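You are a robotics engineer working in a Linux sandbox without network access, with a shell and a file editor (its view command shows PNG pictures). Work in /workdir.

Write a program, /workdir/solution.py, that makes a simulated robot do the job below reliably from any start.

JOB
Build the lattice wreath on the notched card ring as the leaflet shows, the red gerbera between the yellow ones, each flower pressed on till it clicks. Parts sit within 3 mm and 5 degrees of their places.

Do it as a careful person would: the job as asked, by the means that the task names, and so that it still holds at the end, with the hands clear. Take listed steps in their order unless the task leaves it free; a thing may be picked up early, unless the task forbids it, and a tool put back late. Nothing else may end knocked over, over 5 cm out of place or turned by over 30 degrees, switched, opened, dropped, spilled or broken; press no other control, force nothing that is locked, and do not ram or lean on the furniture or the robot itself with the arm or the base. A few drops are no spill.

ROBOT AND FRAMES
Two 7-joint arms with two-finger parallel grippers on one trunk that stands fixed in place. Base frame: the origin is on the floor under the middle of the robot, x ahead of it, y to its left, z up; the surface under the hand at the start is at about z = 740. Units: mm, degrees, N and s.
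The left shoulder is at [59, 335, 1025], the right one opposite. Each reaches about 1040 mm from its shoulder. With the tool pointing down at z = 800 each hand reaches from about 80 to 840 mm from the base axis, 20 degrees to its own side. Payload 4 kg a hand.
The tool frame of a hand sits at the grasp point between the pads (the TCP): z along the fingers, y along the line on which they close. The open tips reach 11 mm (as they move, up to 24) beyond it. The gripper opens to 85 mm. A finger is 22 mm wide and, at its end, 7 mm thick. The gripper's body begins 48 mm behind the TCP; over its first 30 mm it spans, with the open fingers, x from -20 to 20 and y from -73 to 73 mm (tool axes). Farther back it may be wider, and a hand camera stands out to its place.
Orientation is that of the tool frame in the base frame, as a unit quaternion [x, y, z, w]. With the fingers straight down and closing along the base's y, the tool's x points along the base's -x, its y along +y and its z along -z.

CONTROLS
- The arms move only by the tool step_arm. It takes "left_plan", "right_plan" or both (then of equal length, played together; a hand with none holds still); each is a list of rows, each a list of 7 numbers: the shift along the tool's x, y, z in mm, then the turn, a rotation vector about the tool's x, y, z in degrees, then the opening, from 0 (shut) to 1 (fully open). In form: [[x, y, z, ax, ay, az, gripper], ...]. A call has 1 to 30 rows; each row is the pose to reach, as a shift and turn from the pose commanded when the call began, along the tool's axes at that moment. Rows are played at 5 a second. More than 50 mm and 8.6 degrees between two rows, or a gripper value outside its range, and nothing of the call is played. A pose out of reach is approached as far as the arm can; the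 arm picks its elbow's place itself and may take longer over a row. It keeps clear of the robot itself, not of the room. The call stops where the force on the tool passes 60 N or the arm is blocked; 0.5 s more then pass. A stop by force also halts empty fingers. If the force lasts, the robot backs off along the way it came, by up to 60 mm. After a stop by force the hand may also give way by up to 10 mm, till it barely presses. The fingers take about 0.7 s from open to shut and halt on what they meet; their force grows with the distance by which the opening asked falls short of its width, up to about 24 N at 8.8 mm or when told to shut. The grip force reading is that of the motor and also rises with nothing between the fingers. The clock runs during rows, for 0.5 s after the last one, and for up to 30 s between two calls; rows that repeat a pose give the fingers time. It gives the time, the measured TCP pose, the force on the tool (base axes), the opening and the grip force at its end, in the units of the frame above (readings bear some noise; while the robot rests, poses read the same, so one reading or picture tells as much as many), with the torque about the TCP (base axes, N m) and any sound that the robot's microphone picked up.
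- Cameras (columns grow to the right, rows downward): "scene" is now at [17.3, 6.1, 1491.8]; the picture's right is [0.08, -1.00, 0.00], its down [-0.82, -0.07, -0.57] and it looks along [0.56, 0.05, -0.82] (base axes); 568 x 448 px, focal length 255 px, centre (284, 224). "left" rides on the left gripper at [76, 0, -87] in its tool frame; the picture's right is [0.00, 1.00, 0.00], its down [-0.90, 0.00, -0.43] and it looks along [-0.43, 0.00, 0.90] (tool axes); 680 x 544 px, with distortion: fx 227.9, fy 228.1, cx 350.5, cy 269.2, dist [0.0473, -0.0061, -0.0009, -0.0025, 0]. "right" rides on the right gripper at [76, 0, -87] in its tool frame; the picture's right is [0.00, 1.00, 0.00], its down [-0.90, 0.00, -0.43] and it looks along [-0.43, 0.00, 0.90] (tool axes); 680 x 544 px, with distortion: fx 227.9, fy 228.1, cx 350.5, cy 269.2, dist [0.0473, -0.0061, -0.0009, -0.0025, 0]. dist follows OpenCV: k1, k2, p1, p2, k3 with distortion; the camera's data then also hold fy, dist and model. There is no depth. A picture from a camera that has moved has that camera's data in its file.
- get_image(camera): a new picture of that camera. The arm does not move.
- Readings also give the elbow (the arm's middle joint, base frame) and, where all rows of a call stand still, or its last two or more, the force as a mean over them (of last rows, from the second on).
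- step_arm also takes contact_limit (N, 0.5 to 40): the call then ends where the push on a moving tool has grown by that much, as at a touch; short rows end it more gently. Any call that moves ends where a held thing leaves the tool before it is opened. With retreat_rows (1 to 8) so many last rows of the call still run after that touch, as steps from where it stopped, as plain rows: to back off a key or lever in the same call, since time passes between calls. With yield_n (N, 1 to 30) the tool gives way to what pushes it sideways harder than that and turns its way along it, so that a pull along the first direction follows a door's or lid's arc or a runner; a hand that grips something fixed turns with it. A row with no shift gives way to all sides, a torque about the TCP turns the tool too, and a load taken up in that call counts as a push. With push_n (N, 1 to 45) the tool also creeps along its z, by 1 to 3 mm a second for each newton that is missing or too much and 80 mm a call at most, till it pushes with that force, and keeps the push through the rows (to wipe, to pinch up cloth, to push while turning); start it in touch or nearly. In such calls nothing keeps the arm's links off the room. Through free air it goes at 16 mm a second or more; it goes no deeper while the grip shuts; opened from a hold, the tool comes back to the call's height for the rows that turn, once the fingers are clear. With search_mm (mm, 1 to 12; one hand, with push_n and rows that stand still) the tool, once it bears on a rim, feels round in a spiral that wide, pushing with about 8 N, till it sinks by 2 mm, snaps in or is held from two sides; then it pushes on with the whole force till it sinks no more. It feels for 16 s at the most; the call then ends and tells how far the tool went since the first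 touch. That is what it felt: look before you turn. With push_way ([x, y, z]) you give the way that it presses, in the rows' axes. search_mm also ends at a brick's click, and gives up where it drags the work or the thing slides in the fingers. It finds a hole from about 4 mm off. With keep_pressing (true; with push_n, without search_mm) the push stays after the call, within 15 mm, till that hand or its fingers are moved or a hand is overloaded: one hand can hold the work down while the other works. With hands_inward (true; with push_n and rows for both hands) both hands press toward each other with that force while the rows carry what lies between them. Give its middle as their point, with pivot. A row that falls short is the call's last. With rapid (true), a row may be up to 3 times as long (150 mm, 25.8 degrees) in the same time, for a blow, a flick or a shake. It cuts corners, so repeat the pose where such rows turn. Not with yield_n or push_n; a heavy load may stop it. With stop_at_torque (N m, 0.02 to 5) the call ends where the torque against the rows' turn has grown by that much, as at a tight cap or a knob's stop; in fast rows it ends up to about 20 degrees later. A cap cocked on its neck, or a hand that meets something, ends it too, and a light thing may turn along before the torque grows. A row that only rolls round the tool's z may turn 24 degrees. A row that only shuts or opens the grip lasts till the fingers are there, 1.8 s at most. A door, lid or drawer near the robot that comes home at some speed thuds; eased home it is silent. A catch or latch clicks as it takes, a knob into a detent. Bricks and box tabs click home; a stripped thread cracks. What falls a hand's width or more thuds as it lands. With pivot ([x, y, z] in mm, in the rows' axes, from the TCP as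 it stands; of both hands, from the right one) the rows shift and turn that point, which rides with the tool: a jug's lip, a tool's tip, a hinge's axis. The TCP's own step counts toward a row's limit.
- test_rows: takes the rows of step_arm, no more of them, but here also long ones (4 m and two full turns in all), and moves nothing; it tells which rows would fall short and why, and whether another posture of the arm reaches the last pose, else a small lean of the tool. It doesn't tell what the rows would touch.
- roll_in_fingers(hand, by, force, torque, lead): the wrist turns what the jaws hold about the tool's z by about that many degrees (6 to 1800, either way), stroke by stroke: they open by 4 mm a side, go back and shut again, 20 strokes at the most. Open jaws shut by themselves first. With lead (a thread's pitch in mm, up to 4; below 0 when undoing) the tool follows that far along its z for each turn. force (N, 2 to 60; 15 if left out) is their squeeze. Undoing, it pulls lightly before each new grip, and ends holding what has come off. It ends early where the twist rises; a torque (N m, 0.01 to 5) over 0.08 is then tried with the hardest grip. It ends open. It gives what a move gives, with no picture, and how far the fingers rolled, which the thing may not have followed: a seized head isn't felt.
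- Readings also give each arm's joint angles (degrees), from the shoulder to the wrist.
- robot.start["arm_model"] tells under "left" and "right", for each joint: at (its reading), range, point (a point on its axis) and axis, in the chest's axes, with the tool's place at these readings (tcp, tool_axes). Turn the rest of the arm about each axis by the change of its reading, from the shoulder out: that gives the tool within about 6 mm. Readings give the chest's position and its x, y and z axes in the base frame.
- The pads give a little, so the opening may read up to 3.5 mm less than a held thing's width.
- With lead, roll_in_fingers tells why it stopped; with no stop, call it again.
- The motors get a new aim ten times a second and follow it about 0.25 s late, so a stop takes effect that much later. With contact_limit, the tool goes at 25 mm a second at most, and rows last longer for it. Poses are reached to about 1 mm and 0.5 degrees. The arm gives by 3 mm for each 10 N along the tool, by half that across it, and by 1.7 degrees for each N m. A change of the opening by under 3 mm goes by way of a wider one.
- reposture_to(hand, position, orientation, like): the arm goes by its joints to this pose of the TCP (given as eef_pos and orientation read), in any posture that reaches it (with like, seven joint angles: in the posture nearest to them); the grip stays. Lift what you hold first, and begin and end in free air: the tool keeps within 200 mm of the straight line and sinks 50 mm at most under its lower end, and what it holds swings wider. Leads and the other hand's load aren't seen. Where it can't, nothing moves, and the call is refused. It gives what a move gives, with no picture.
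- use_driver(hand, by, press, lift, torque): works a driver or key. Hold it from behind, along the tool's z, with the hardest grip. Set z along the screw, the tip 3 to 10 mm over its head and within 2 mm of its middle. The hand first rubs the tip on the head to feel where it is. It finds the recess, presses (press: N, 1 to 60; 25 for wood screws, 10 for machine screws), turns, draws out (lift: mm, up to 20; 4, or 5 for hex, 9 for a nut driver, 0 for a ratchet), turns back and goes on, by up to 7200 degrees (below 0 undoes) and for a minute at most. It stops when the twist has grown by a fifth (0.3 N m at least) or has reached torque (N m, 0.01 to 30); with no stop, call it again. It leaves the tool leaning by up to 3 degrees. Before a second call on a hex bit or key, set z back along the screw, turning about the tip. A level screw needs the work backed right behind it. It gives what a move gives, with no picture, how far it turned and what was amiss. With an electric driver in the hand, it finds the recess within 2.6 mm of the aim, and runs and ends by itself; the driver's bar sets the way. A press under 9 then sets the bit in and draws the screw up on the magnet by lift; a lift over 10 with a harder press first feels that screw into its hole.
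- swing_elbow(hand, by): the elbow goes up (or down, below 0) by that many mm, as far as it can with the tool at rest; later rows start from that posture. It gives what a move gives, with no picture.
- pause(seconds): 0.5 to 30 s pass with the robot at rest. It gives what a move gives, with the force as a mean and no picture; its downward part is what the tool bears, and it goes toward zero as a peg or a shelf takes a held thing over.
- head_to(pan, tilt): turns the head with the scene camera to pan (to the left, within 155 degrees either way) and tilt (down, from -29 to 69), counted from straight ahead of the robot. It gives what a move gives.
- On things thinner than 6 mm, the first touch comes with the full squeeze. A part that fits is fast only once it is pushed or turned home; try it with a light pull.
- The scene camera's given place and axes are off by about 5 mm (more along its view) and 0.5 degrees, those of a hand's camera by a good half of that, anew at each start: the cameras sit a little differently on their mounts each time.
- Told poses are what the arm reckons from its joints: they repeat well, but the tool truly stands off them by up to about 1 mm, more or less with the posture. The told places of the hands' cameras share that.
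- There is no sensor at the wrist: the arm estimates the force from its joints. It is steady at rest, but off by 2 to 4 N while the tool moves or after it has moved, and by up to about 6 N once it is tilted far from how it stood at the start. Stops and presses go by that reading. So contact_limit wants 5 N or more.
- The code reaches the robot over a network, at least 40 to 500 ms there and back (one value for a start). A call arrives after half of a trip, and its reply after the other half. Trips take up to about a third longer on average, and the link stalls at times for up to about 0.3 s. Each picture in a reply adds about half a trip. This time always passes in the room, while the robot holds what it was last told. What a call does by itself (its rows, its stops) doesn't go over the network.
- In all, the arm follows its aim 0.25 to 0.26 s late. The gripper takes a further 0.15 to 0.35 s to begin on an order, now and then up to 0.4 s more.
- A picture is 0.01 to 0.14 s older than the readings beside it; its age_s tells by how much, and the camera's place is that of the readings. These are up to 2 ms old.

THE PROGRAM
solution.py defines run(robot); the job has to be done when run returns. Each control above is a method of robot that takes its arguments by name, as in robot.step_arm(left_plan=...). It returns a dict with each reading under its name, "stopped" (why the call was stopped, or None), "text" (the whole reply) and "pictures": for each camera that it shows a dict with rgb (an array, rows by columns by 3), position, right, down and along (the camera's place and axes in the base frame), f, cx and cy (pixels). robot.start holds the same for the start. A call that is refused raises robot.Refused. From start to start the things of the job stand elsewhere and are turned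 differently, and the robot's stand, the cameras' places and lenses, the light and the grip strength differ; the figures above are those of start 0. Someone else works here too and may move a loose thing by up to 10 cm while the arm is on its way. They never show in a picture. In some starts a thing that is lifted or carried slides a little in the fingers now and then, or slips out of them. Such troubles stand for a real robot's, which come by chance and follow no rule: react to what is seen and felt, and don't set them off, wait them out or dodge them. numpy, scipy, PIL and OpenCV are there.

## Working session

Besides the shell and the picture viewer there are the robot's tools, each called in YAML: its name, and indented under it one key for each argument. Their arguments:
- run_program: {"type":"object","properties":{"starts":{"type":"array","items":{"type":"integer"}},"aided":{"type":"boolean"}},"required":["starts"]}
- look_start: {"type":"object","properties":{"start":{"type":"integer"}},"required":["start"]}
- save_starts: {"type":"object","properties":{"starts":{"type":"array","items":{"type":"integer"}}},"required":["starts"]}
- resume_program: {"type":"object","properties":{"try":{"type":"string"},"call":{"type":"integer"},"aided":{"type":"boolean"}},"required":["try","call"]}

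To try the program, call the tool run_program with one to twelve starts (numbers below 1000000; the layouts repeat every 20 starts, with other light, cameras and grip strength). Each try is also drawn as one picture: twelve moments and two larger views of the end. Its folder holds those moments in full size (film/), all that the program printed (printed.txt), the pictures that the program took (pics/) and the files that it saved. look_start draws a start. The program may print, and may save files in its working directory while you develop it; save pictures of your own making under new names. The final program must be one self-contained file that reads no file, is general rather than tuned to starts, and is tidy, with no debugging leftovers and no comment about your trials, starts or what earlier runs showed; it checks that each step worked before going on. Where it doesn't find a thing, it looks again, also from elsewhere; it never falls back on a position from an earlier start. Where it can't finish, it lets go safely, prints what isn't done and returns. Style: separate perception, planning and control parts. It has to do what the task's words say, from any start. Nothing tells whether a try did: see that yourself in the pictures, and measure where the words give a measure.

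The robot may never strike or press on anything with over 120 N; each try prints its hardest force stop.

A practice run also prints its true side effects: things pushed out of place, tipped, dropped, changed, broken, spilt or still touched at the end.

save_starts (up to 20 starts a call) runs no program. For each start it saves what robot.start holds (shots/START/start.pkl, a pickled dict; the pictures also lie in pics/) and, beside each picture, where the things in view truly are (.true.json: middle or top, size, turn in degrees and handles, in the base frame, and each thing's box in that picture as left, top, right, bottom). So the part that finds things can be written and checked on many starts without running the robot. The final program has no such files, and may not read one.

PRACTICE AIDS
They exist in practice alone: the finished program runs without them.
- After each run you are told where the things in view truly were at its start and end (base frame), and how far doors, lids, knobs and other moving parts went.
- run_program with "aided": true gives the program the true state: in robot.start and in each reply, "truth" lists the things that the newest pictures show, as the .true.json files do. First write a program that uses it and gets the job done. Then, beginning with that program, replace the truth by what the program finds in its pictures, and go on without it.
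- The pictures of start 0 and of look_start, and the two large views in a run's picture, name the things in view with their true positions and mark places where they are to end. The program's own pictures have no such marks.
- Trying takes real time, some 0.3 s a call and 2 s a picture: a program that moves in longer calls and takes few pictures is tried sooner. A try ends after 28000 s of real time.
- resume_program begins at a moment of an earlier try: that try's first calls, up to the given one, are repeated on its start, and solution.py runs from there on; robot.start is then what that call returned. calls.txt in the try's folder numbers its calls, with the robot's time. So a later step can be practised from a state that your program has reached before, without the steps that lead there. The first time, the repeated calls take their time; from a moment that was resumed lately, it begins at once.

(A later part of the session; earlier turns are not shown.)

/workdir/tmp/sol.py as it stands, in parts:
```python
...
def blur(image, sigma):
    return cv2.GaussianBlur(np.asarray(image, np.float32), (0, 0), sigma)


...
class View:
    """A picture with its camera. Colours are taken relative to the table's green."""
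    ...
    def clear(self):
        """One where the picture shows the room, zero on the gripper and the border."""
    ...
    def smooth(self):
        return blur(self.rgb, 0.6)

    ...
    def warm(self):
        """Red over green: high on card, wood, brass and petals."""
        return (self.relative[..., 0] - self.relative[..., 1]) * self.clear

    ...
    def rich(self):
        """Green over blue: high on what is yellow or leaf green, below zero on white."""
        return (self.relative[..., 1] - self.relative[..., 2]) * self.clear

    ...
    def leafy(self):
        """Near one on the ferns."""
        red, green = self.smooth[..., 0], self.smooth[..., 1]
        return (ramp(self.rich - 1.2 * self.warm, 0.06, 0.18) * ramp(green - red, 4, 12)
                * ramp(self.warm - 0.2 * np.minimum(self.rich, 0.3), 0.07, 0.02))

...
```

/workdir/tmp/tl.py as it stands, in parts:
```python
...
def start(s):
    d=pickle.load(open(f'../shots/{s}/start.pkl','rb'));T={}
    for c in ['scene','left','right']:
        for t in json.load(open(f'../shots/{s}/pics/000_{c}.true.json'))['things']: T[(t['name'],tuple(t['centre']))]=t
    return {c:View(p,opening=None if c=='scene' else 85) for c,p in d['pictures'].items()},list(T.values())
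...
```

View /workdir/runs/032_start86/pics/461_right.png

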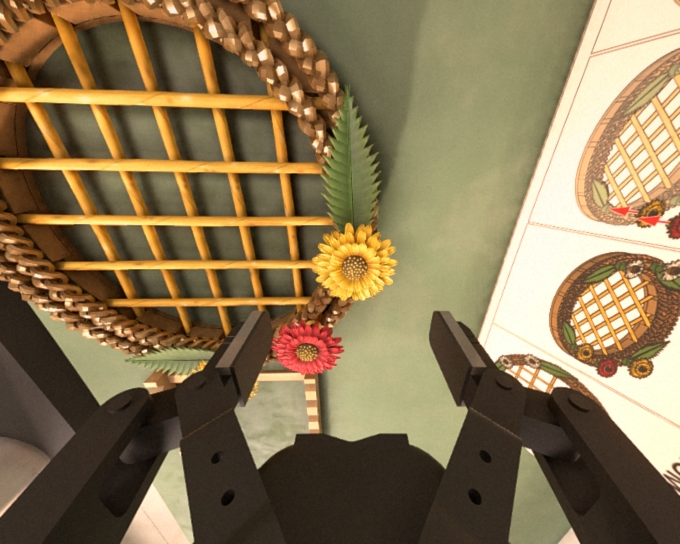

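```bash
cd /workdir; grep -n "def fit_leaf" -B22 -A45 src/d_parts.py; cat runs/032_start86/pics/461_right.json; ls tmp/*.py | head -100; sed -n 1,60p tmp/fin.py
```

```text
206-def rim_strength(image, radius, scale):
207-    """How much the image rises outward across each quarter of a circle round each cell."""
208-    kernel = band(radius, radius + 1.5, scale) - band(radius - 1.5, radius, scale, radius + 1.5)
209-    half = len(kernel) // 2
210-    x, y = np.mgrid[-half:half + 1, -half:half + 1]
211-    shares = [np.maximum(way, 0) ** 2 / np.maximum(x * x + y * y, 1) for way in (x, y, -x, -y)]
212-    return np.array([correlate(image, 4 * kernel * share) for share in shares])
213-
214-
215-def find_collar(view, top, reach):
216-    """The middle of a collar's top face, near this frame and in its plane, and a score."""
217-    grid = Grid(top, reach[0] + 11, reach[1] + 11, 3)
218-    warm, rich, green, clear = view.sample(grid.points, view.warm, view.rich,
219-                                           view.relative[..., 1].copy(), view.clear)
220-    collar_green = np.clip(rich - 1.5 * warm, 0, 1) * ramp(warm, 0.05, -0.02)
221-    face = correlate(collar_green, band(0, COLLAR_RADIUS, 3))
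222-    rim = rim_strength(collar_green, COLLAR_RADIUS, 3).mean(axis=0)
223-    hole = np.maximum(*(rim_strength(image, HOLE_RADIUS, 3) for image in (green, collar_green)))
224-    hole = np.clip(hole, 0, 1).prod(axis=0) ** 0.25
225-    return grid.peak(np.sqrt(np.maximum(face + rim, 0) * hole) * clear * grid.within(reach))
226-
227-
228:def fit_leaf(views, fern, free_pitch):
229-    """Turns a fern about its collar till its leaf matches the views; (frame, score)."""
230-    x, y = np.meshgrid(np.arange(14.0, 108), np.arange(-26.0, 27), indexing="ij")
231-    distance = fern_outline_distance(x, y)
232-    inside, outside = (distance < 0) & (distance > -7), (distance > 0) & (distance < 7)
233-    weights = inside / inside.sum() - outside / outside.sum()
234-    points = np.stack([x, y, np.full_like(x, LEAF_HEIGHT - COLLAR_HEIGHT)], axis=-1)
235-    top = Frame(fern(UP * COLLAR_HEIGHT), fern.axes)
236-
237-    def posed(angles):
238-        return top @ Frame(np.zeros(3), turn(UP * angles[0]) @ turn([0, angles[1], 0]))
239-
240-    def score(angles):
241-        return np.mean([(view.sample(posed(angles)(points), view.leafy) * weights).sum()
242-                        for view in views])
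243-
244-    pitches = np.arange(-24, 25, 6.0) if free_pitch else [0.0]
245-    yaw, pitch = max(((a, b) for a in np.arange(-24, 25, 3.0) for b in pitches), key=score)
246-    if free_pitch:
247-        yaw, pitch = max(((yaw + a, pitch + b) for a in (-2, -1, 0, 1, 2)
248-                          for b in np.arange(-4.5, 5, 1.5)), key=score)
249-    best = max(((yaw + a, pitch) for a in np.arange(-2, 2.1, 0.25)), key=score)
250-    return posed(best) @ Frame.level(-UP * COLLAR_HEIGHT, 0), float(score(best))
251-
252-
253-def leaf_height(views, fern, station):
254-    """At which height over a fern's frame the two views agree on this part of its leaf."""
255-    def slopes(view, points):
256-        green, rich, warm = view.sample(points, view.relative[..., 1].copy(), view.rich, view.warm)
257-        images = blur(np.dstack([green, 3 * rich, 3 * warm]), 0.7)
258-        return unit(np.ravel(np.gradient(images, axis=(0, 1)) * on_leaf[..., None]))
259-
260-    def agreement(height):
261-        first, second = (slopes(view, patch.points + fern.axes[:, 2] * height) for view in views)
262-        return first @ second
263-
264-    patch = Grid(fern @ Frame.level([station, 0, 0], 0), 8, 16, 2)
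265-    on_leaf = fern_outline_distance(*np.meshgrid(patch.x + station, patch.y, indexing="ij")) < 2
266-    return max(np.arange(0, COLLAR_HEIGHT + 2, 0.25), key=agreement)
267-
268-
269-def fern_by_collar(above, aside, guess):
270-    """The frame of a fern whose collar shows its hole in both views, and a score.
271-
272-    The score counts twice for a fern that turns out to lie flat on the table, either way up.
273-    """
{"position": [517.2, 41.9, 937.2], "right": [1.0, 0.001, 0.0038], "down": [-0.0007, -0.9034, 0.4288], "along": [0.0039, -0.4289, -0.9034], "f": 227.9, "cx": 350.5, "cy": 269.2, "fy": 228.1, "dist": [0.0473, -0.0061, -0.0009, -0.0025, 0], "model": "radial", "age_s": 0.031}tmp/cam.py
tmp/chk.py
tmp/dr.py
tmp/e1.py
tmp/e2.py
tmp/e3.py
tmp/e4.py
tmp/ends.py
tmp/fin.py
tmp/fin2.py
tmp/mock.py
tmp/post.py
tmp/ringfit.py
tmp/slips.py
tmp/sol.py
tmp/solution_020.py
tmp/solution_027.py
tmp/solution_032.py
tmp/t.py
tmp/t1.py
tmp/t10.py
tmp/t11.py
tmp/t12.py
tmp/t13.py
tmp/t14.py
tmp/t15.py
tmp/t16.py
tmp/t17.py
tmp/t18.py
tmp/t19.py
tmp/t2.py
tmp/t20.py
tmp/t21.py
tmp/t22.py
tmp/t23.py
tmp/t24.py
tmp/t25.py
tmp/t26.py
tmp/t27.py
tmp/t28.py
tmp/t29.py
tmp/t3.py
tmp/t30.py
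tmp/t31.py
tmp/t32.py
tmp/t33.py
tmp/t34.py
tmp/t35.py
tmp/t36.py
tmp/t37.py
tmp/t4.py
tmp/t40.py
tmp/t41.py
tmp/t42.py
tmp/t43.py
tmp/t44.py
tmp/t5.py
tmp/t50.py
tmp/t51.py
tmp/t52.py
tmp/t53.py
tmp/t54.py
tmp/t55.py
tmp/t6.py
tmp/t7.py
tmp/t8.py
tmp/t9.py
tmp/tl.py
tmp/undefined.py
"""Montage of the finished wreaths from the last hand pictures: python3 fin.py 027"""
import sys, glob, json, cv2, numpy as np
tiles=[]
for d in sorted(glob.glob(f'/workdir/runs/{sys.argv[1]}_start*'), key=lambda s:int(s.split('start')[-1])):
    fs=sorted(glob.glob(d+'/pics/*_left.png')+glob.glob(d+'/pics/*_right.png'))
    row=[]
    for f in (fs[-4],fs[-1]):
        im=cv2.imread(f)
        row.append(cv2.resize(im,(340,272),interpolation=cv2.INTER_AREA))
    t=np.hstack(row); cv2.putText(t,d.split('start')[-1],(5,20),0,0.7,(255,0,255),2); tiles.append(t)
while len(tiles)%3: tiles.append(tiles[0]*0)
cv2.imwrite('o.png',np.vstack([np.hstack(tiles[i:i+3]) for i in range(0,len(tiles),3)]))
```

```bash
cd /workdir/tmp; cat > t60.py <<'E'
import sys, json, glob, cv2, numpy as np
sys.path.insert(0,'/workdir/tmp')
import sol
def load(f, opening=85):
    d=json.load(open(f[:-4]+'.json'))
    d={k:(np.array(v) if isinstance(v,list) else v) for k,v in d.items()}
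    d['rgb']=cv2.imread(f)[...,::-1].copy()
    return sol.View(d, opening=opening)
if __name__=='__main__':
    v=load(sys.argv[1])
    print(v.table_colour)
    for p in [(150,350),(170,340),(170,360),(200,340),(200,362),(120,348)]:
        print(p, v.smooth[p].round(), v.warm[p].round(3), v.rich[p].round(3), v.leafy[p].round(2))
    for p in [(150,400),(200,450),(120,230),(300,420)]:
        print('table',p, v.smooth[p].round(), v.warm[p].round(3), v.rich[p].round(3), v.leafy[p].round(2))
    a=v.rgb[...,::-1]; b=np.dstack([(v.leafy*255).astype(np.uint8)]*3)
    cv2.imwrite('o.png',np.hstack([a,b]))
E
python3 t60.py ../runs/032_start86/pics/461_right.png; grep -n "leafy" ../src/*.py
```

```text
[154.14659 130.94989  79.89168]
(150, 350) [104. 111.  63.] -0.212 0.057 0.33
(170, 340) [112. 124.  64.] -0.245 0.149 0.92
(170, 360) [122. 124.  81.] -0.176 -0.058 0.0
(200, 340) [ 96. 106.  51.] -0.242 0.2 0.7
(200, 362) [113. 114.  71.] -0.164 -0.027 0.0
(120, 348) [102. 112.  61.] -0.244 0.095 0.78
table (150, 400) [137. 135.  97.] -0.145 -0.146 0.0
table (200, 450) [172. 167. 121.] -0.129 -0.149 0.0
table (120, 230) [39. 33. 19.] -0.027 -0.037 0.0
table (300, 420) [179. 171. 124.] -0.113 -0.156 0.0
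../src/b_view.py:180:    def leafy(self):
../src/d_parts.py:76:    straw, *others = view.sample(strip.points, view.straw, view.warm, view.rich, view.leafy,
../src/d_parts.py:78:    core, warm, rich, leafy, clear = (values[:, np.abs(strip.y) <= 2].mean(axis=1)
../src/d_parts.py:83:    hidden = ndimage.binary_dilation((clear < 0.99) | (leafy > 0.3), iterations=8)
../src/d_parts.py:140:    straw, leafy, clear = (values.mean(axis=1) for values in
../src/d_parts.py:141:                           view.sample(strip.points, view.straw, view.leafy, view.clear))
../src/d_parts.py:145:    return strip.points[missing & (inside | (cut_short & (leafy > 0.5))), 1]
../src/d_parts.py:183:    leafy, warm, rich, bare, clear = view.sample(
../src/d_parts.py:184:        grid.points, blur(view.leafy, 1), view.warm, view.rich, view.bare, view.clear)
../src/d_parts.py:185:    collar_green = correlate(leafy * np.clip(rich - 1.2 * warm, 0, 1), band(0, 8, grid.scale))
../src/d_parts.py:189:    scores = np.array([correlate(leafy, (d < 0) / (d < 0).sum()
../src/d_parts.py:241:        return np.mean([(view.sample(posed(angles)(points), view.leafy) * weights).sum()
../src/d_parts.py:300:        self.weights = (view.leafy - 0.35) * view.clear
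../src/d_parts.py:442:    return min(view.sample(patch.points, view.leafy).mean() for patch in patches) > 0.25
```

View /workdir/tmp/o.png

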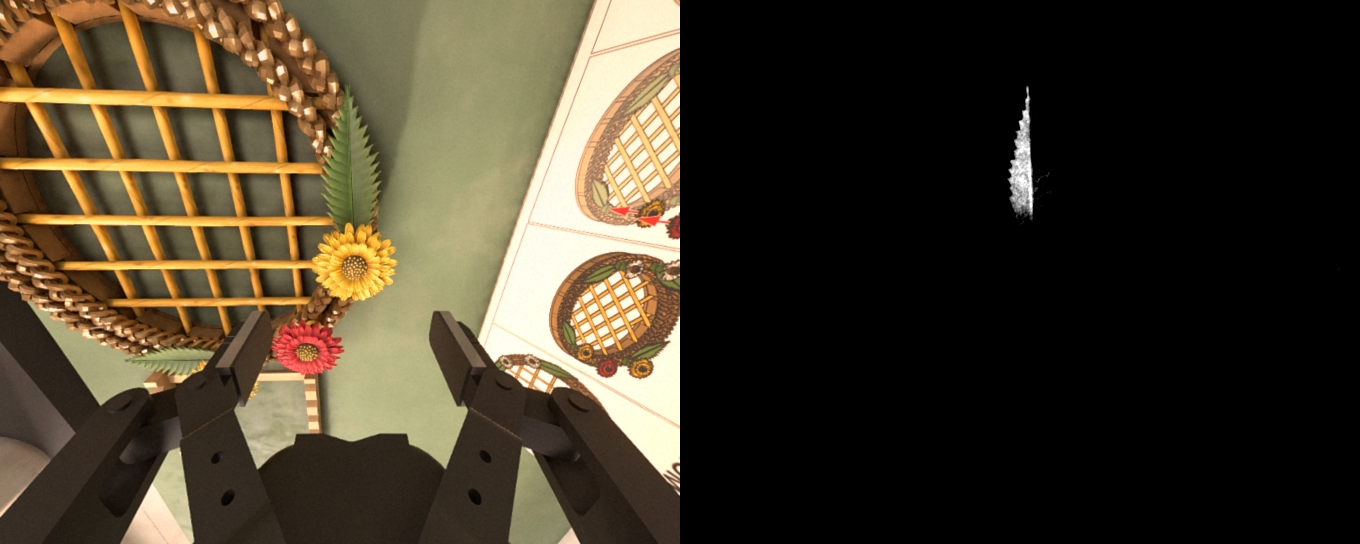

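```bash
cd /workdir/tmp; nproc; ls -d ../runs/*/ | wc -l; cat > t61.py <<'E'
import sys, json, glob, cv2, numpy as np, pickle
from multiprocessing import Pool
from t60 import load, sol
def mode(v):
    L=np.log(sol.blur(v.rgb,1.5)+8)
    g=np.hypot(*np.gradient(L[...,1]))
    ok=(v.clear>0)&(sol.blur(g,3)<0.012)&(L[...,1]>4.2)&(L.max(axis=2)<5.5)
    a=(L[...,1]-L[...,0])[ok]; b=(L[...,1]-L[...,2])[ok]
    if len(a)<100: return (0,0,0,0)
    H,ea,eb=np.histogram2d(a,b,bins=[np.arange(-0.3,0.5,0.01),np.arange(-0.2,0.7,0.01)])
    H=sol.blur(H,2); i,j=np.unravel_index(H.argmax(),H.shape)
    m=(abs(a-ea[i]-.005)<.04)&(abs(b-eb[j]-.005)<.04)
    return np.median(a[m]),np.median(b[m]),m.sum()/v.clear.sum(), np.median(L[...,1][ok][m])
def one(d):
    out=[]
    for cam in ('left','right','scene'):
        fs=sorted(glob.glob(f'{d}/pics/*_{cam}.png'))
        if len(fs)>14: fs=[fs[i] for i in np.linspace(0,len(fs)-1,14).astype(int)]
        for f in fs:
            try: v=load(f, None if cam=='scene' else 85)
            except Exception as e: continue
            t=np.log(v.table_colour+8)
            out.append((f,cam,t[1]-t[0],t[1]-t[2],t[1],*mode(v)))
    return out
if __name__=='__main__':
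    ds={}
    for d in sorted(glob.glob('/workdir/runs/0*_start*')):
        if len(glob.glob(d+'/pics/*.png'))>100: ds[d.split('start')[-1]]=d
    print(len(ds))
    with Pool(4) as p: r=p.map(one,list(ds.values()))
    pickle.dump(r,open('t61.pkl','wb'))
E
time python3 t61.py
```

```text
2
176
138
real	2m28.544s
user	4m27.987s
sys	0m21.836s
```

```bash
cd /workdir/tmp; cat > t62.py <<'E'
import pickle, numpy as np, cv2
r=pickle.load(open('t61.pkl','rb'))
im=np.full((800,1600,3),255,np.uint8)
def P(a,b,k): return int((a+0.2)*1400)+800*k, int(750-(b+0.05)*1200)
rows=[]
for run in r:
    for cam in ('left','right','scene'):
        x=[e for e in run if e[1]==cam]
        if not x: continue
        A=np.array([e[2:] for e in x],float)
        for e in A:
            cv2.circle(im,P(e[0],e[1],0),1,(0,0,255) if cam=='scene' else (0,0,0),-1)
            cv2.circle(im,P(e[3],e[4],1),1,(0,0,255) if cam=='scene' else (0,0,0),-1)
        rows.append((np.median(A[:,3]),np.median(A[:,4]),x[0][0].split('/')[3],cam,A))
for k in (0,1):
    for a in (-0.1,0,0.1,0.2,0.3): cv2.line(im,P(a,-0.05,k),P(a,0.55,k),(200,200,200)); cv2.putText(im,str(a),P(a,-0.07,k),0,0.5,(0,0,0))
    for b in (0,0.1,0.2,0.3,0.4,0.5): cv2.line(im,P(-0.2,b,k),P(0.35,b,k),(200,200,200)); cv2.putText(im,str(b),P(-0.19,b,k),0,0.5,(0,0,0))
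cv2.imwrite('o.png',im)
rows.sort(key=lambda r:r[0])
np.set_printoptions(precision=2,linewidth=200,suppress=True)
for a,b,n,c,A in rows[:8]+rows[-3:]:
    print(n,c,round(a,3),round(b,3)); print('  mode g-r',A[:,3]); print('  used g-r',A[:,0]); print('  mode g-b',A[:,4]); print('  used g-b',A[:,1])
E
python3 t62.py
```

```text
014_start21 scene -0.182 0.104
  mode g-r [-0.18 -0.18 -0.18 -0.01]
  used g-r [-0.2  -0.21 -0.21 -0.2 ]
  mode g-b [0.1  0.1  0.1  0.28]
  used g-b [0.15 0.17 0.17 0.15]
014_start29 scene -0.135 0.103
  mode g-r [-0.12 -0.14 -0.13]
  used g-r [0.05 0.05 0.05]
  mode g-b [0.04 0.1  0.1 ]
  used g-b [0.21 0.21 0.21]
025_start1018 scene -0.123 0.12
  mode g-r [-0.1  -0.12 -0.12]
  used g-r [0.07 0.06 0.07]
  mode g-b [0.04 0.12 0.12]
  used g-b [0.22 0.22 0.22]
013_start15 scene -0.116 0.07
  mode g-r [-0.12 -0.12 -0.12]
  used g-r [0.05 0.05 0.05]
  mode g-b [0.07 0.07 0.07]
  used g-b [0.24 0.24 0.24]
020_start70 scene -0.109 0.113
  mode g-r [-0.09 -0.11 -0.11]
  used g-r [0.08 0.08 0.07]
  mode g-b [0.05 0.11 0.11]
  used g-b [0.22 0.22 0.22]
027_start82 scene -0.102 0.107
  mode g-r [-0.1 -0.1 -0.1]
  used g-r [0.07 0.07 0.07]
  mode g-b [0.11 0.11 0.11]
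  used g-b [0.22 0.22 0.22]
026_start1011 scene -0.101 0.131
  mode g-r [ 0.07 -0.1  -0.1 ]
  used g-r [0.08 0.07 0.07]
  mode g-b [0.24 0.13 0.13]
  used g-b [0.24 0.24 0.24]
028_start104 scene -0.099 0.157
  mode g-r [-0.1 -0.1 -0.1]
  used g-r [0.08 0.08 0.08]
  mode g-b [0.16 0.16 0.16]
  used g-b [0.27 0.27 0.27]
025_start1014 right 0.184 0.148
  mode g-r [0.19 0.18 0.18 0.19 0.18 0.19 0.19 0.19 0.2  0.18 0.18 0.17 0.18 0.17]
  used g-r [0.18 0.18 0.17 0.19 0.17 0.18 0.19 0.19 0.2  0.18 0.17 0.17 0.18 0.17]
  mode g-b [0.15 0.15 0.14 0.13 0.16 0.16 0.15 0.15 0.14 0.16 0.14 0.12 0.15 0.15]
  used g-b [0.15 0.16 0.13 0.13 0.15 0.16 0.16 0.15 0.14 0.16 0.16 0.17 0.19 0.16]
015_start33 right 0.202 0.135
  mode g-r [0.2  0.22 0.22 0.2  0.23 0.19 0.2  0.2  0.2  0.2  0.21 0.21 0.07 0.21]
  used g-r [0.21 0.22 0.22 0.22 0.22 0.19 0.23 0.22 0.2  0.2  0.21 0.22 0.22 0.21]
  mode g-b [ 0.13  0.13  0.12  0.14  0.13  0.12  0.14  0.13  0.15  0.15  0.14  0.14 -0.04  0.14]
  used g-b [0.13 0.13 0.13 0.13 0.13 0.13 0.13 0.13 0.14 0.15 0.15 0.14 0.14 0.14]
026_start1007 left 0.315 0.078
  mode g-r [0.32 0.31 0.31 0.32 0.31 0.32 0.32 0.31 0.31 0.31 0.32 0.32 0.32 0.16]
  used g-r [0.31 0.3  0.3  0.31 0.3  0.32 0.31 0.29 0.31 0.29 0.31 0.31 0.3  0.28]
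  mode g-b [ 0.08  0.07  0.08  0.09  0.08  0.08  0.09  0.08  0.08  0.07  0.08  0.09  0.09 -0.08]
  used g-b [0.08 0.09 0.09 0.09 0.08 0.08 0.09 0.11 0.09 0.11 0.08 0.1  0.09 0.12]
```

View /workdir/tmp/o.png

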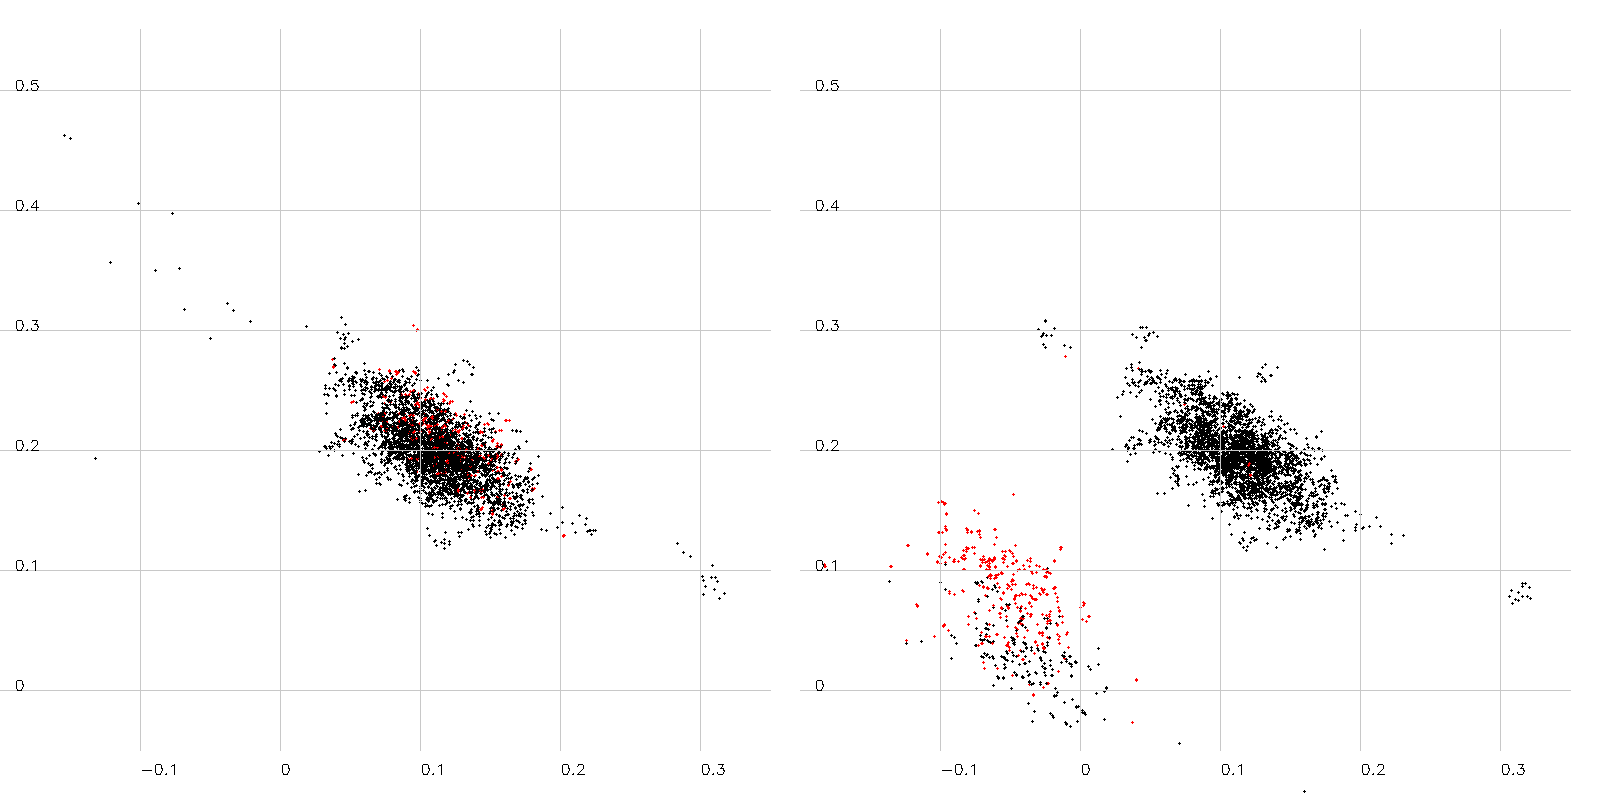

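```bash
cd /workdir; grep -n "View(\|\.rgb\|\.smooth\|table_colour\|\.bright" src/[a-z]_*.py src/dev.py; ls shots | wc -l; grep -n "class Arm" -A75 src/f_control.py; grep -n "def look_round" -A50 src/g_job.py; cd tmp; python3 - <<'E'
import pickle, numpy as np
r=pickle.load(open('t61.pkl','rb'))
rows=[]
for run in r:
    for cam in ('left','right','scene'):
        x=[e for e in run if e[1]==cam]
        if x: rows.append((np.exp(np.median([e[4] for e in x]))-8, np.exp(min(e[4] for e in x))-8, np.exp(max(e[4] for e in x))-8, x[0][0].split('/')[3],cam))
rows.sort()
for q in rows[:6]+rows[-6:]: print([round(v) if isinstance(v,float) or isinstance(v,np.floating) else v for v in q])
E
```

```text
src/b_view.py:78:        self.rgb = np.asarray(picture["rgb"])
src/b_view.py:124:        mask = np.zeros(self.rgb.shape[:2], np.float32)
src/b_view.py:143:        return blur(self.rgb, 0.6)
src/b_view.py:146:    def table_colour(self):
src/b_view.py:147:        some = self.smooth[::3, ::3][self.clear[::3, ::3] > 0]
src/b_view.py:156:        return np.log((self.smooth + 8) / (self.table_colour + 8))
src/b_view.py:170:        return self.smooth[..., 0] * 0.7 + self.smooth[..., 1] * 0.3
src/b_view.py:176:        table = self.table_colour @ weights
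src/b_view.py:177:        return (self.smooth @ weights - table) / np.clip(350 - table, 90, 1.6 * table) * self.clear
src/b_view.py:182:        red, green = self.smooth[..., 0], self.smooth[..., 1]
src/c_ring.py:49:                                   view.bright, view.clear)
src/c_ring.py:113:    values = view.read(view.bright, lines)
src/c_ring.py:182:                lift, image = RING_HEIGHT - LAYER_HEIGHT[slot.layer], -view.bright
src/d_parts.py:379:    red, green, blue = np.moveaxis(view.smooth, 2, 0)
src/f_control.py:188:        return View(picture, self.mount, self.height_error, self.width)
src/g_job.py:131:            yield View(self.robot.get_image(camera="scene")["pictures"]["scene"])
60
23:class Arm:
24-    READING_NOISE = np.diag([0.45] * 3 + [0.25] * 3) ** 2
25-    TOUCH_FORCE = 7.0
26-
27-    def __init__(self, robot, hand):
28-        self.robot, self.hand, self.reply = robot, hand, robot.start
29-        self.mount, self.height_error = np.zeros(6), 0.0
30-        self.opening = FULL_OPENING
31-        self.held = None            # the part in the fingers, its frame in the tool's axes
32-        self.grasp = None
33-        self.heard = ""
34-        self.fell_short = False
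35-        self._restart_aim()
36-
37-    @property
38-    def measured(self):
39-        place = np.array(self.reply[f"{self.hand}_eef_pos"]) - UP * self.height_error
40-        return Frame(place, Rotation.from_quat(self.reply[f"{self.hand}_orientation"]).as_matrix())
41-
42-    @property
43-    def width(self):
44-        return float(np.clip(self.reply[f"{self.hand}_gripper_width"], 0, FULL_OPENING))
45-
46-    @property
47-    def joints(self):
48-        return self.reply[f"{self.hand}_joint angles"]
49-
50-    @property
51-    def yaw(self):
52-        return yaw_and_lean(self.aim)[0]
53-
54-    @property
55-    def twist_excess(self):
56-        """By how much the last joint is turned farther than the tool's pose suggests."""
57-        return 180 - self.joints[6] - twist(self.hand, self.aim)
58-
59-    @property
60-    def droop(self):
61-        """By how much an end of the held part hangs lower than a level part would."""
62-        if not self.held:
63-            return 0.0
64-        lowest = self.aim(self.held.ends)[:, 2].min()
65-        return max(0.0, self.aim.origin[2] - tip_reach(0) - 8 - lowest)
66-
67-    @property
68-    def clicked(self):
69-        return "snap" in self.heard or "click" in self.heard
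70-
71-    def _restart_aim(self):
72-        self.aim, self._doubt = self.measured, self.READING_NOISE.copy()
73-
74-    def _advance_aim(self, pose, settled):
75-        """Rows count from the commanded pose, which isn't told: a filter keeps track of it."""
76-        carry = np.eye(6)
77-        carry[:3, 3:] = np.cross(np.eye(3), np.radians(pose.origin - self.aim.origin)).T
78-        self._doubt = carry @ self._doubt @ carry.T + 0.01 * self.READING_NOISE
79-        self.aim = pose
80-        if not settled:
81-            return
82-        error = np.r_[self.measured.origin - pose.origin,
83-                      turn_vector(self.measured.axes @ pose.axes.T)]
84-        if np.abs(error).max() < 2.5:
85-            gain = self._doubt @ np.linalg.inv(self._doubt + self.READING_NOISE)
86-            self.aim = pose.moved(*np.split(gain @ error, 2))
87-            self._doubt = self._doubt - gain @ self._doubt
88-        else:
89-            self._restart_aim()
90-
91-    def _play(self, poses, free=True, **options):
92-        """Plays poses as rows. Gives why the arm stopped early, or None."""
93-        while poses:
94-            turns = [np.linalg.norm(turn_vector(self.aim.axes.T @ p.axes)) for p in poses[:30]]
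95-            count = next((k for k, angle in enumerate(turns) if angle > 165), len(turns))
96-            batch, poses = poses[:count], poses[count:]
97-            steps = [self.aim.inverse() @ pose for pose in batch]
98-            rows = [[*map(float, step.origin), *map(float, turn_vector(step.axes)),
255:    def look_round(self):
256-        """Finds the leaflet, which stands tall enough to be in the hands' way."""
257-        self.leaflet = next(filter(None, map(spot_leaflet, self.head_views())), None)
258-
259-    def set_up(self, hand):
260-        """Finds the ring, feels the table in it, and learns how the hand's camera sits."""
261-        wide_views = chain(self.head_views(), self.overviews(SURVEY_PLACES[2]))
262-        guess, self.ring = self.ring or self.search(spot_ring, wide_views), None
263-        arm = self.use(hand)
264-        arm.travel(calibration_poses(hand, guess.origin)[0], FULL_OPENING)
265-        fit = sight_ring(arm.look(), guess)
266-        if not fit:
267-            raise Setback("the ring doesn't show from close by")
268-        arm.touch_table(fit[0].origin)
269-        views = []
270-        for pose in calibration_poses(hand, fit[0].origin):
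271-            arm.travel(pose, FULL_OPENING, height=85)
272-            views.append(arm.look())
273-        result = calibrate_mount(views, guess)
274-        if not result:
275-            raise Setback("the views of the ring don't agree")
276-        arm.mount, self.ring = result[0], turn_to_pegs(views, result[1])
277-
278-    # ----- steps 2 and 3: the lattice --------------------------------------------------
279-
280-    def fetch_stick(self, kind, seats):
281-        """Picks up a stick of this kind, first taking off any fern that lies on it."""
282-        kinds_left = {slot.kind for slot in SLOTS if slot not in self.filled}
283-        for _ in range(TRIES):
284-            arm, guess = self.choose(kind, seats)
285-            stick, above, aside = self.inspect(arm, guess, seats)
286-            fell_on_ring = segment_distance(self.ring.origin, *stick.ends) < RING_OUTER
287-            if fell_on_ring or (stick.kind == "stick" and kinds_left == {kind}):
288-                stick.kind = kind
289-            covered = covered_points(above, stick)
290-            ferns = [fern for view in (above, aside) if len(covered) > 2
291-                     for fern in find_ferns(view)
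292-                     if segment_distance(covered, *fern.ends).min() < 22]
293-            if stick.kind == kind and not ferns:
294-                self.grip(arm, stick, plan_grasp(arm.hand, stick, seats, self.obstacles, above))
295-                arm.lift()
296-                return arm
297-            self.remember([stick])
298-            if ferns:
299-                self.set_aside(ferns[0])
300-            self.astray = None
301-        raise Setback("none lies free")
302-
303-    def measure_held_stick(self, arm, seat):
304-        """Holds the stick back over its seat, so that its end shows against the table."""
305-        half = STICK_LENGTH[arm.held.kind] / 2
[94, 93, 94, '030_start133', 'scene']
[97, 96, 97, '030_start135', 'scene']
[106, 100, 109, '028_start104', 'scene']
[109, 99, 118, '009_start19', 'scene']
[110, 106, 112, '026_start1004', 'scene']
[111, 110, 111, '028_start113', 'scene']
[192, 172, 212, '014_start27', 'right']
[195, 162, 222, '014_start28', 'right']
[196, 161, 214, '020_start69', 'right']
[198, 156, 233, '025_start68', 'right']
[210, 171, 231, '032_start95', 'right']
[214, 173, 234, '010_start3', 'right']
```

```bash
cd /workdir; sed -n 372,400p src/d_parts.py; sed -n 180,192p src/f_control.py; sed -n 120,150p src/g_job.py; sed -n 70,92p src/b_view.py; grep -n "def spot_leaflet" -A32 src/c_ring.py; cat src/dev.py; python3 - <<'E'
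import pickle,glob
d=pickle.load(open(sorted(glob.glob('/workdir/shots/*/start.pkl'))[0],'rb'))
print(d.keys(), d['pictures'].keys(), d['pictures']['scene'].keys())
E
```

```text
def petal_map(view, colour):
    """Near one on petals of this colour."""
    if colour == "red":
        return ramp(view.warm - np.maximum(view.rich, 0), 0.45, 0.7)
    if colour == "white":
        return (ramp(view.warm - view.rich, 0.11, 0.19) * ramp(view.rich, 0.03, -0.03)
                * ramp(view.warm, 0.34, 0.27))
    red, green, blue = np.moveaxis(view.smooth, 2, 0)
    washed_out = ramp(green, 240, 250) * ramp(green - blue, 35, 55)
    return (np.maximum(ramp(view.rich - 0.8 * view.warm, 0.06, 0.2), washed_out)
            * ramp(red - green, -12, -4))


def find_flowers(view):
    grid = view.footprint(PETAL_HEIGHT, 0.6)
    bare, heart = view.sample(grid.points, view.bare, ramp(view.rich - 0.8 * view.warm, 0.06, 0.2))
    flowers = []
    for colour, radius in FLOWER_RADIUS.items():
        petals = view.sample(grid.points, petal_map(view, colour))
        around = band(radius + 3, radius + 12, grid.scale)
        score = correlate(petals, band(10, radius - 3, grid.scale)) - correlate(petals, around)
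        score *= correlate(bare, around) > 0.15
        if colour != "red":
            score *= correlate(heart, band(0, 8 if colour == "white" else 20, grid.scale)) > 0.3
        flowers += [Part(colour, Frame.level(at_height(grid.points[cell], 0), 0),
                         doubtful=score[cell] < 0.53) for cell in grid.peaks(score, 0.3, 30)]
    return flowers


        return float(self.measured.origin[2] - pose.origin[2])

    def set_fingers(self, opening):
        self.opening = opening
        self._play([self.aim], free=False)

    def look(self):
        picture = self.robot.get_image(camera=self.hand)["pictures"][self.hand]
        return View(picture, self.mount, self.height_error, self.width)

    def touch_table(self, place):
        """Feels for the table with shut fingers, and counts heights from there."""
        contact = tool_pose(at_height(place, tip_reach(0)), self.yaw)
                self.update_ring(view)
            if self.ring:
                for finder in FINDERS.values():
                    self.remember(part for part in finder(view) if not self.is_built_in(part, view))
            yield view

    def head_views(self):
        for hand in SIDE:
            self.rest(hand)
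        for pan in (10, -20):
            self.robot.head_to(pan=pan, tilt=55)
            yield View(self.robot.get_image(camera="scene")["pictures"]["scene"])

    @staticmethod
    def search(spotter, views):
        """Goes from view to view till the spotter finds its thing."""
        found = next(filter(None, map(spotter, views)), None)
        if not found:
            raise Setback("it is nowhere to be seen")
        return found

    def remember(self, parts):
        """Notes the parts, but keeps an earlier sighting that told more."""
        def certainty(part):
            return (not part.doubtful) + (part.kind != "stick")

        for part in parts:
            twins = [other for other in self.loose if part.is_at(other)]
            if all(certainty(part) >= certainty(other) for other in twins):
                self.loose = [other for other in self.loose if other not in twins] + [part]

        tops = (score >= ndimage.maximum_filter(score, size)) & (score > least)
        return sorted(map(tuple, np.argwhere(tops)), key=lambda cell: -score[cell])


class View:
    """A picture with its camera. Colours are taken relative to the table's green."""

    def __init__(self, picture, mount=np.zeros(6), height_error=0.0, opening=None):
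        self.rgb = np.asarray(picture["rgb"])
        self.focal = np.array([picture["f"], picture.get("fy", picture["f"])], float)
        self.middle = np.array([picture["cx"], picture["cy"]], float) - 0.5
        self.distortion = np.array(picture.get("dist", np.zeros(5)), float)
        self.opening = opening
        axes = np.column_stack([picture["right"], picture["down"], picture["along"]])
        self.told = Frame(picture["position"] - UP * height_error, turn(turn_vector(axes)))
        self.tool = self.told @ Frame(CAMERA_PLACE, CAMERA_AXES).inverse()
        self.camera = self.mounted(mount)

    def mounted(self, mount):
        """The camera's frame if it is so far off its nominal seat."""
        return self.told @ Frame(mount[:3], turn(mount[3:]))

    def project(self, points, camera=None):
56:def spot_leaflet(view):
57-    """The middle of the leaflet's lower edge, x pointing behind it, or None."""
58-    grid = view.footprint(0, 0.2)
59-    bare = view.sample(grid.points, view.bare)
60-    x, y = np.mgrid[-55:56, -55:56] / grid.scale
61-
62-    def best_at(yaw):
63-        c, s, _ = heading(yaw)
64-        behind, beside = x * c + y * s, np.abs(y * c - x * s) - LEAFLET_WIDTH / 2
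65-        table = [(np.abs(behind + 15) < 15) & (beside < 0),
66-                 (np.abs(behind - 15) < 15) & (np.abs(beside - 20) < 20)]
67-        paper = [(np.abs(behind - 25) < 25) & (beside < 0) & (beside > -w) for w in (40, np.inf)]
68-        kernel = sum(a / a.sum() - b / b.sum() for a, b in zip(table, paper)) / 2
69-        point, score = grid.peak(correlate(bare, kernel))
70-        return Frame.level(point, yaw), score
71-
72-    leaflet, score = max(map(best_at, np.arange(-30, 31, 2.0)), key=lambda found: found[1])
73-    return leaflet if score > 0.6 else None
74-
75-
76-def ring_outline(filled):
77-    """Points on the edges of the ring's top face, with normals that lead off the face."""
78-    points, normals = [], []
79-    outward = heading(np.arange(1, 360, 2.0))
80-    for radius, sign in ((RING_OUTER, 1), (RING_INNER, -1)):
81-        to_notch = np.abs(np.abs(outward[:, :2, None]) * radius - NOTCH_PITCH * np.arange(3))
82-        whole = to_notch.min(axis=(1, 2)) > 6.5
83-        points += list(outward[whole] * radius)
84-        normals += list(outward[whole] * sign)
85-    for slot in SLOTS:
86-        if slot in filled:
87-            continue
88-        frame, end = slot.frame, STICK_LENGTH[slot.kind] / 2 + NOTCH_PLAY


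# ---------------- development only ----------------
import pickle as _pk, traceback as _tb, sys as _sys
np.set_printoptions(suppress=True, precision=2, linewidth=200)
_run = run
_LOG = []
class _Spy:
    def __init__(s, r): s.r = r; s.start = r.start; s.Refused = r.Refused; s.n = 0; s.truth = r.start.get('truth'); s.t = 0
    def __getattr__(s, k):
        def f(**kw):
            r = getattr(s.r, k)(**kw); s.n += 1; s.truth = r.get('truth'); s.t = r.get('clock', s.t)
            if r.get('stopped') or r.get('heard'): print(f'  #{s.n}', k, r.get('stopped'), r.get('heard'), [(r.get(h + '_eef_pos'), r.get(h + '_gripper_width')) for h in SIDE if h + '_plan' in kw])
            if k == 'swing_elbow': print(f'  #{s.n} swing', kw, r[kw['hand'] + '_joint angles'], round(twist(kw['hand'], _J.arms[kw['hand']].aim)))
            if k == 'reposture_to': print(f'  #{s.n} REPOSTURE', kw['like'], r[kw['hand'] + '_joint angles'], r[kw['hand'] + '_eef_pos'])
            odd = {a: b for a, b in r.items() if a not in s.start and 'stopped' not in a and 'allow' not in a and 'mean' not in a and a not in ('taken', 'heard')}
            if odd and k != 'swing_elbow': print(f'  #{s.n} ODD', odd)
            return r
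        return f
def _true(kind, p):
    T = [t for t in (_S.truth or []) if kind in t['name']]
    if not T: return ''
    t = min(T, key=lambda t: np.linalg.norm(np.array(t['centre']) - p))
    return f"true-est {np.array(t['centre']) - p} yaw {t['yaw']} tilt {t['tilt']}"
def _mid(k, f): return f({'stick': [0, 0, 0], 'fern': [46.5, 0, 4.5], 'plait': [0, 0, 7], 'short': [0, 0, 0], 'long': [0, 0, 0]}.get(k, [0, 0, 11]))
def _hook(c, name, after=None, before=None):
    o = getattr(c, name)
    def f(*a, **k):
        if before: before(*a)
        r = o(*a, **k)
        if after: after(r, *a)
        return r
    setattr(c, name, f)
def _look(v, arm):
    st = [f.name for f in _tb.extract_stack() if f.name not in ('f', '_look', 'run', 'build', 'attempt')][-3:]
    fr = lambda f: (f.origin, f.axes)
    _LOG.append(dict(n=_S.n, hand=arm.hand, told=v.told.origin + UP * arm.height_error, aim=fr(arm.aim), meas=fr(arm.measured), mount=arm.mount, he=arm.height_error, w=arm.width, where=st, truth=_S.truth,
                     ring=_J.ring and fr(_J.ring), filled=len(_J.filled), held=arm.held and (arm.held.kind, fr(arm.held.frame)), guess=getattr(_J, '_g', None)))
def _insp0(j, arm, g, *a): j._g = (g.kind, (g.frame.origin, g.frame.axes), g.length)
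def _insp(r, j, arm, g, *a):
    p = r[0]; print(f'  #{_S.n} seen {arm.hand} {p.kind} {p.place} yaw {p.frame.yaw:.1f} tilt {p.frame.tilt:.1f} L {p.length:.1f}', _true(p.kind, _mid(p.kind, p.frame)))
def _held(tag, arm):
    if arm.held:
        f = arm.measured @ arm.held.frame; k = arm.held.kind
        print(f'  #{_S.n} {tag} {k} in hand {arm.held.frame.origin} w {arm.width} off aim {arm.measured.origin - arm.aim.origin} yaw {f.yaw:.1f} tilt {f.tilt:.1f} tw {twist(arm.hand, arm.aim):.0f} q7 {arm.reply[arm.hand + "_joint angles"][6]}', _true(k, _mid(k, f)))
def _init(r, j, robot):
    global _J; _J = j
_hook(Arm, 'look', _look); _hook(Job, 'inspect', _insp, _insp0); _hook(Job, '__init__', _init)
_hook(Arm, 'lift', lambda r, arm, *a: _held('picked', arm)); _hook(Arm, 'feel', before=lambda arm, *a: _held('lower', arm)); _hook(Arm, 'release', before=lambda arm, *a: _held('release', arm))
_hook(Job, 'set_up', lambda r, j, h: print(f'  #{_S.n} mount', h, j.arms[h].mount, 'he %.2f' % j.arms[h].height_error))
_hook(Job, 'attempt', lambda r, j, what, *a: j.ring and print(f'#{_S.n} t={_S.t} done {what}; ring {j.ring.origin[:2]} {j.ring.yaw:.2f}', _true('ring', j.ring(UP * 26))))
_hook(Job, 'inspect_plait', lambda r, j, g: print(f'  #{_S.n} plait', r[1].origin, 'yaw %.1f tilt %.1f' % (r[1].yaw, r[1].tilt), _true('plait', r[1](UP * 7)), 'off seat %.1f' % np.linalg.norm(r[1](PEGS) - j.ring(PEGS + UP * 20), axis=1).max()))
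_fp = fit_plait
def fit_plait(s, p, pv, st):
    r = _fp(s, p, pv, st)
    if st[0] == 0.1: print(f'  #{_S.n} align n {len(s)} off {level_distance(r[0](PEGS), PEGS)} tilt {r[0].tilt:.2f} miss {r[1].max():.2f}')
    return r
_att = Job.attempt
def _attempt(j, what, *a):
    if _WREATH and 'flower' in what and 'flower' not in _WREATH: return
    try: _att(j, what, *a)
    except Unfinished as e:
        if _WREATH or 'fern' not in what and 'flower' not in what: raise
        print('Trouble: GAVE UP', what)
Job.attempt = _attempt
_DROP = globals().get('_DROP', {}); _rng = np.random.default_rng()
_travel = Arm.travel; _WREATH = globals().get('_WREATH', {}); _DONE = {}
def _dtravel(arm, pose, *a, **k):
    n = None
    if arm.held and level_distance(arm.aim.origin, pose.origin) > 60:
        h = k.get('height', TRAVEL_HEIGHT)
        P = arm._path([arm.raised(p, h) for p in (arm.aim, pose)] + [pose], 35.0)
        if _rng.random() < _DROP.get(arm.held.family, 0): n = _rng.integers(1, len(P))
        key = len(_J.ferns), len(_J.flowers)
        if _WREATH.get(arm.held.family, 0) > _DONE.get(key, 0) and _tb.extract_stack()[-2].name == 'push_onto_peg':
            near = [i for i, p in enumerate(P) if i and level_distance(p.origin, _J.ring.origin) < 160 and level_distance(p.origin, pose.origin) > 25]
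            if near: n = _rng.choice(near); _DONE[key] = _DONE.get(key, 0) + 1
    if n is not None:
        if n > 15: arm._play(P[:n - 6] + [P[n - 7]]); P = P[n - 6:]; n = 6
        P = P[:n + 2]; st = [arm.aim.inverse() @ p for p in P]
        arm.reply = _S.step_arm(**{arm.hand + '_plan': [[*map(float, s.origin), *map(float, turn_vector(s.axes)), 0.0 if i < n else min(1, (arm.grasp.hold.width + 14) / 85)] for i, s in enumerate(st)]})
        print(f'  #{_S.n} FORCED DROP of {arm.held.kind} at {P[-1].origin}')
        arm._restart_aim(); arm._play([arm.aim], free=False); arm.held = None
        raise Dropped(arm.aim.origin)
    return _travel(arm, pose, *a, **k)
Arm.travel = _dtravel
_pop = Job.push_onto_peg
def _tpop(j, arm, seat, *a):
    if arm.held.kind == 'fern' and _rng.random() < globals().get('_TURN', 0):
        e = _rng.uniform(-20, 20); print(f'  #{_S.n} FORCED TURN {e:.0f}'); seat = seat @ Frame.level([0, 0, 0], e)
    return _pop(j, arm, seat, *a)
Job.push_onto_peg = _tpop
_hook(Arm, 'grip', before=lambda arm, p, g: print(f'  #{_S.n} grasp cost {g.cost:.0f} hold {g.hold.cost:.0f} tips {g.pose([0, 0, tip_reach(g.hold.width)])} lean {yaw_and_lean(g.pose)[1]} yaw {g.hold.yaw:.0f}', 'MAKESHIFT' * bool(g.hold.makeshift)))
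_hook(Arm, 'put_down', before=lambda arm, p, *a: print(f'  #{_S.n} PUT DOWN {arm.held.kind} at {p.origin} lean {yaw_and_lean(p)[1]}'))
_hook(Arm, 'nudge_between', before=lambda arm, *a: print(f'  #{_S.n} NUDGE'))
_fl = fit_leaf
def fit_leaf(v, f, free):
    r = _fl(v, f, free)
    if _tb.extract_stack()[-2].name == 'straighten_fern': print(f'  #{_S.n} leaf off {wrap(r[0].yaw - f.yaw):.1f} match {r[1]:.2f} seat yaw {f.yaw:.1f}', _true('fern', _mid('fern', f)))
    return r
def run(robot):
    global _S
    _S = _Spy(robot)
    try: _run(_S)
    except Exception: print(_tb.format_exc())
    _pk.dump(_LOG, open('log.pkl', 'wb'))
    print(' ' * 3000)
dict_keys(['stopped', 'text', 'clock', 'left_eef_pos', 'left_orientation', 'left_wrist_force', 'left_torque', 'left_gripper_width', 'left_finger_force', 'left_joint angles', 'left_elbow', 'right_eef_pos', 'right_orientation', 'right_wrist_force', 'right_torque', 'right_gripper_width', 'right_finger_force', 'right_joint angles', 'right_elbow', 'chest position', 'chest axes', 'head pan, tilt', 'pictures', 'arm_model']) dict_keys(['scene', 'right', 'left']) dict_keys(['position', 'right', 'down', 'along', 'f', 'cx', 'cy', 'age_s', 'rgb'])
```

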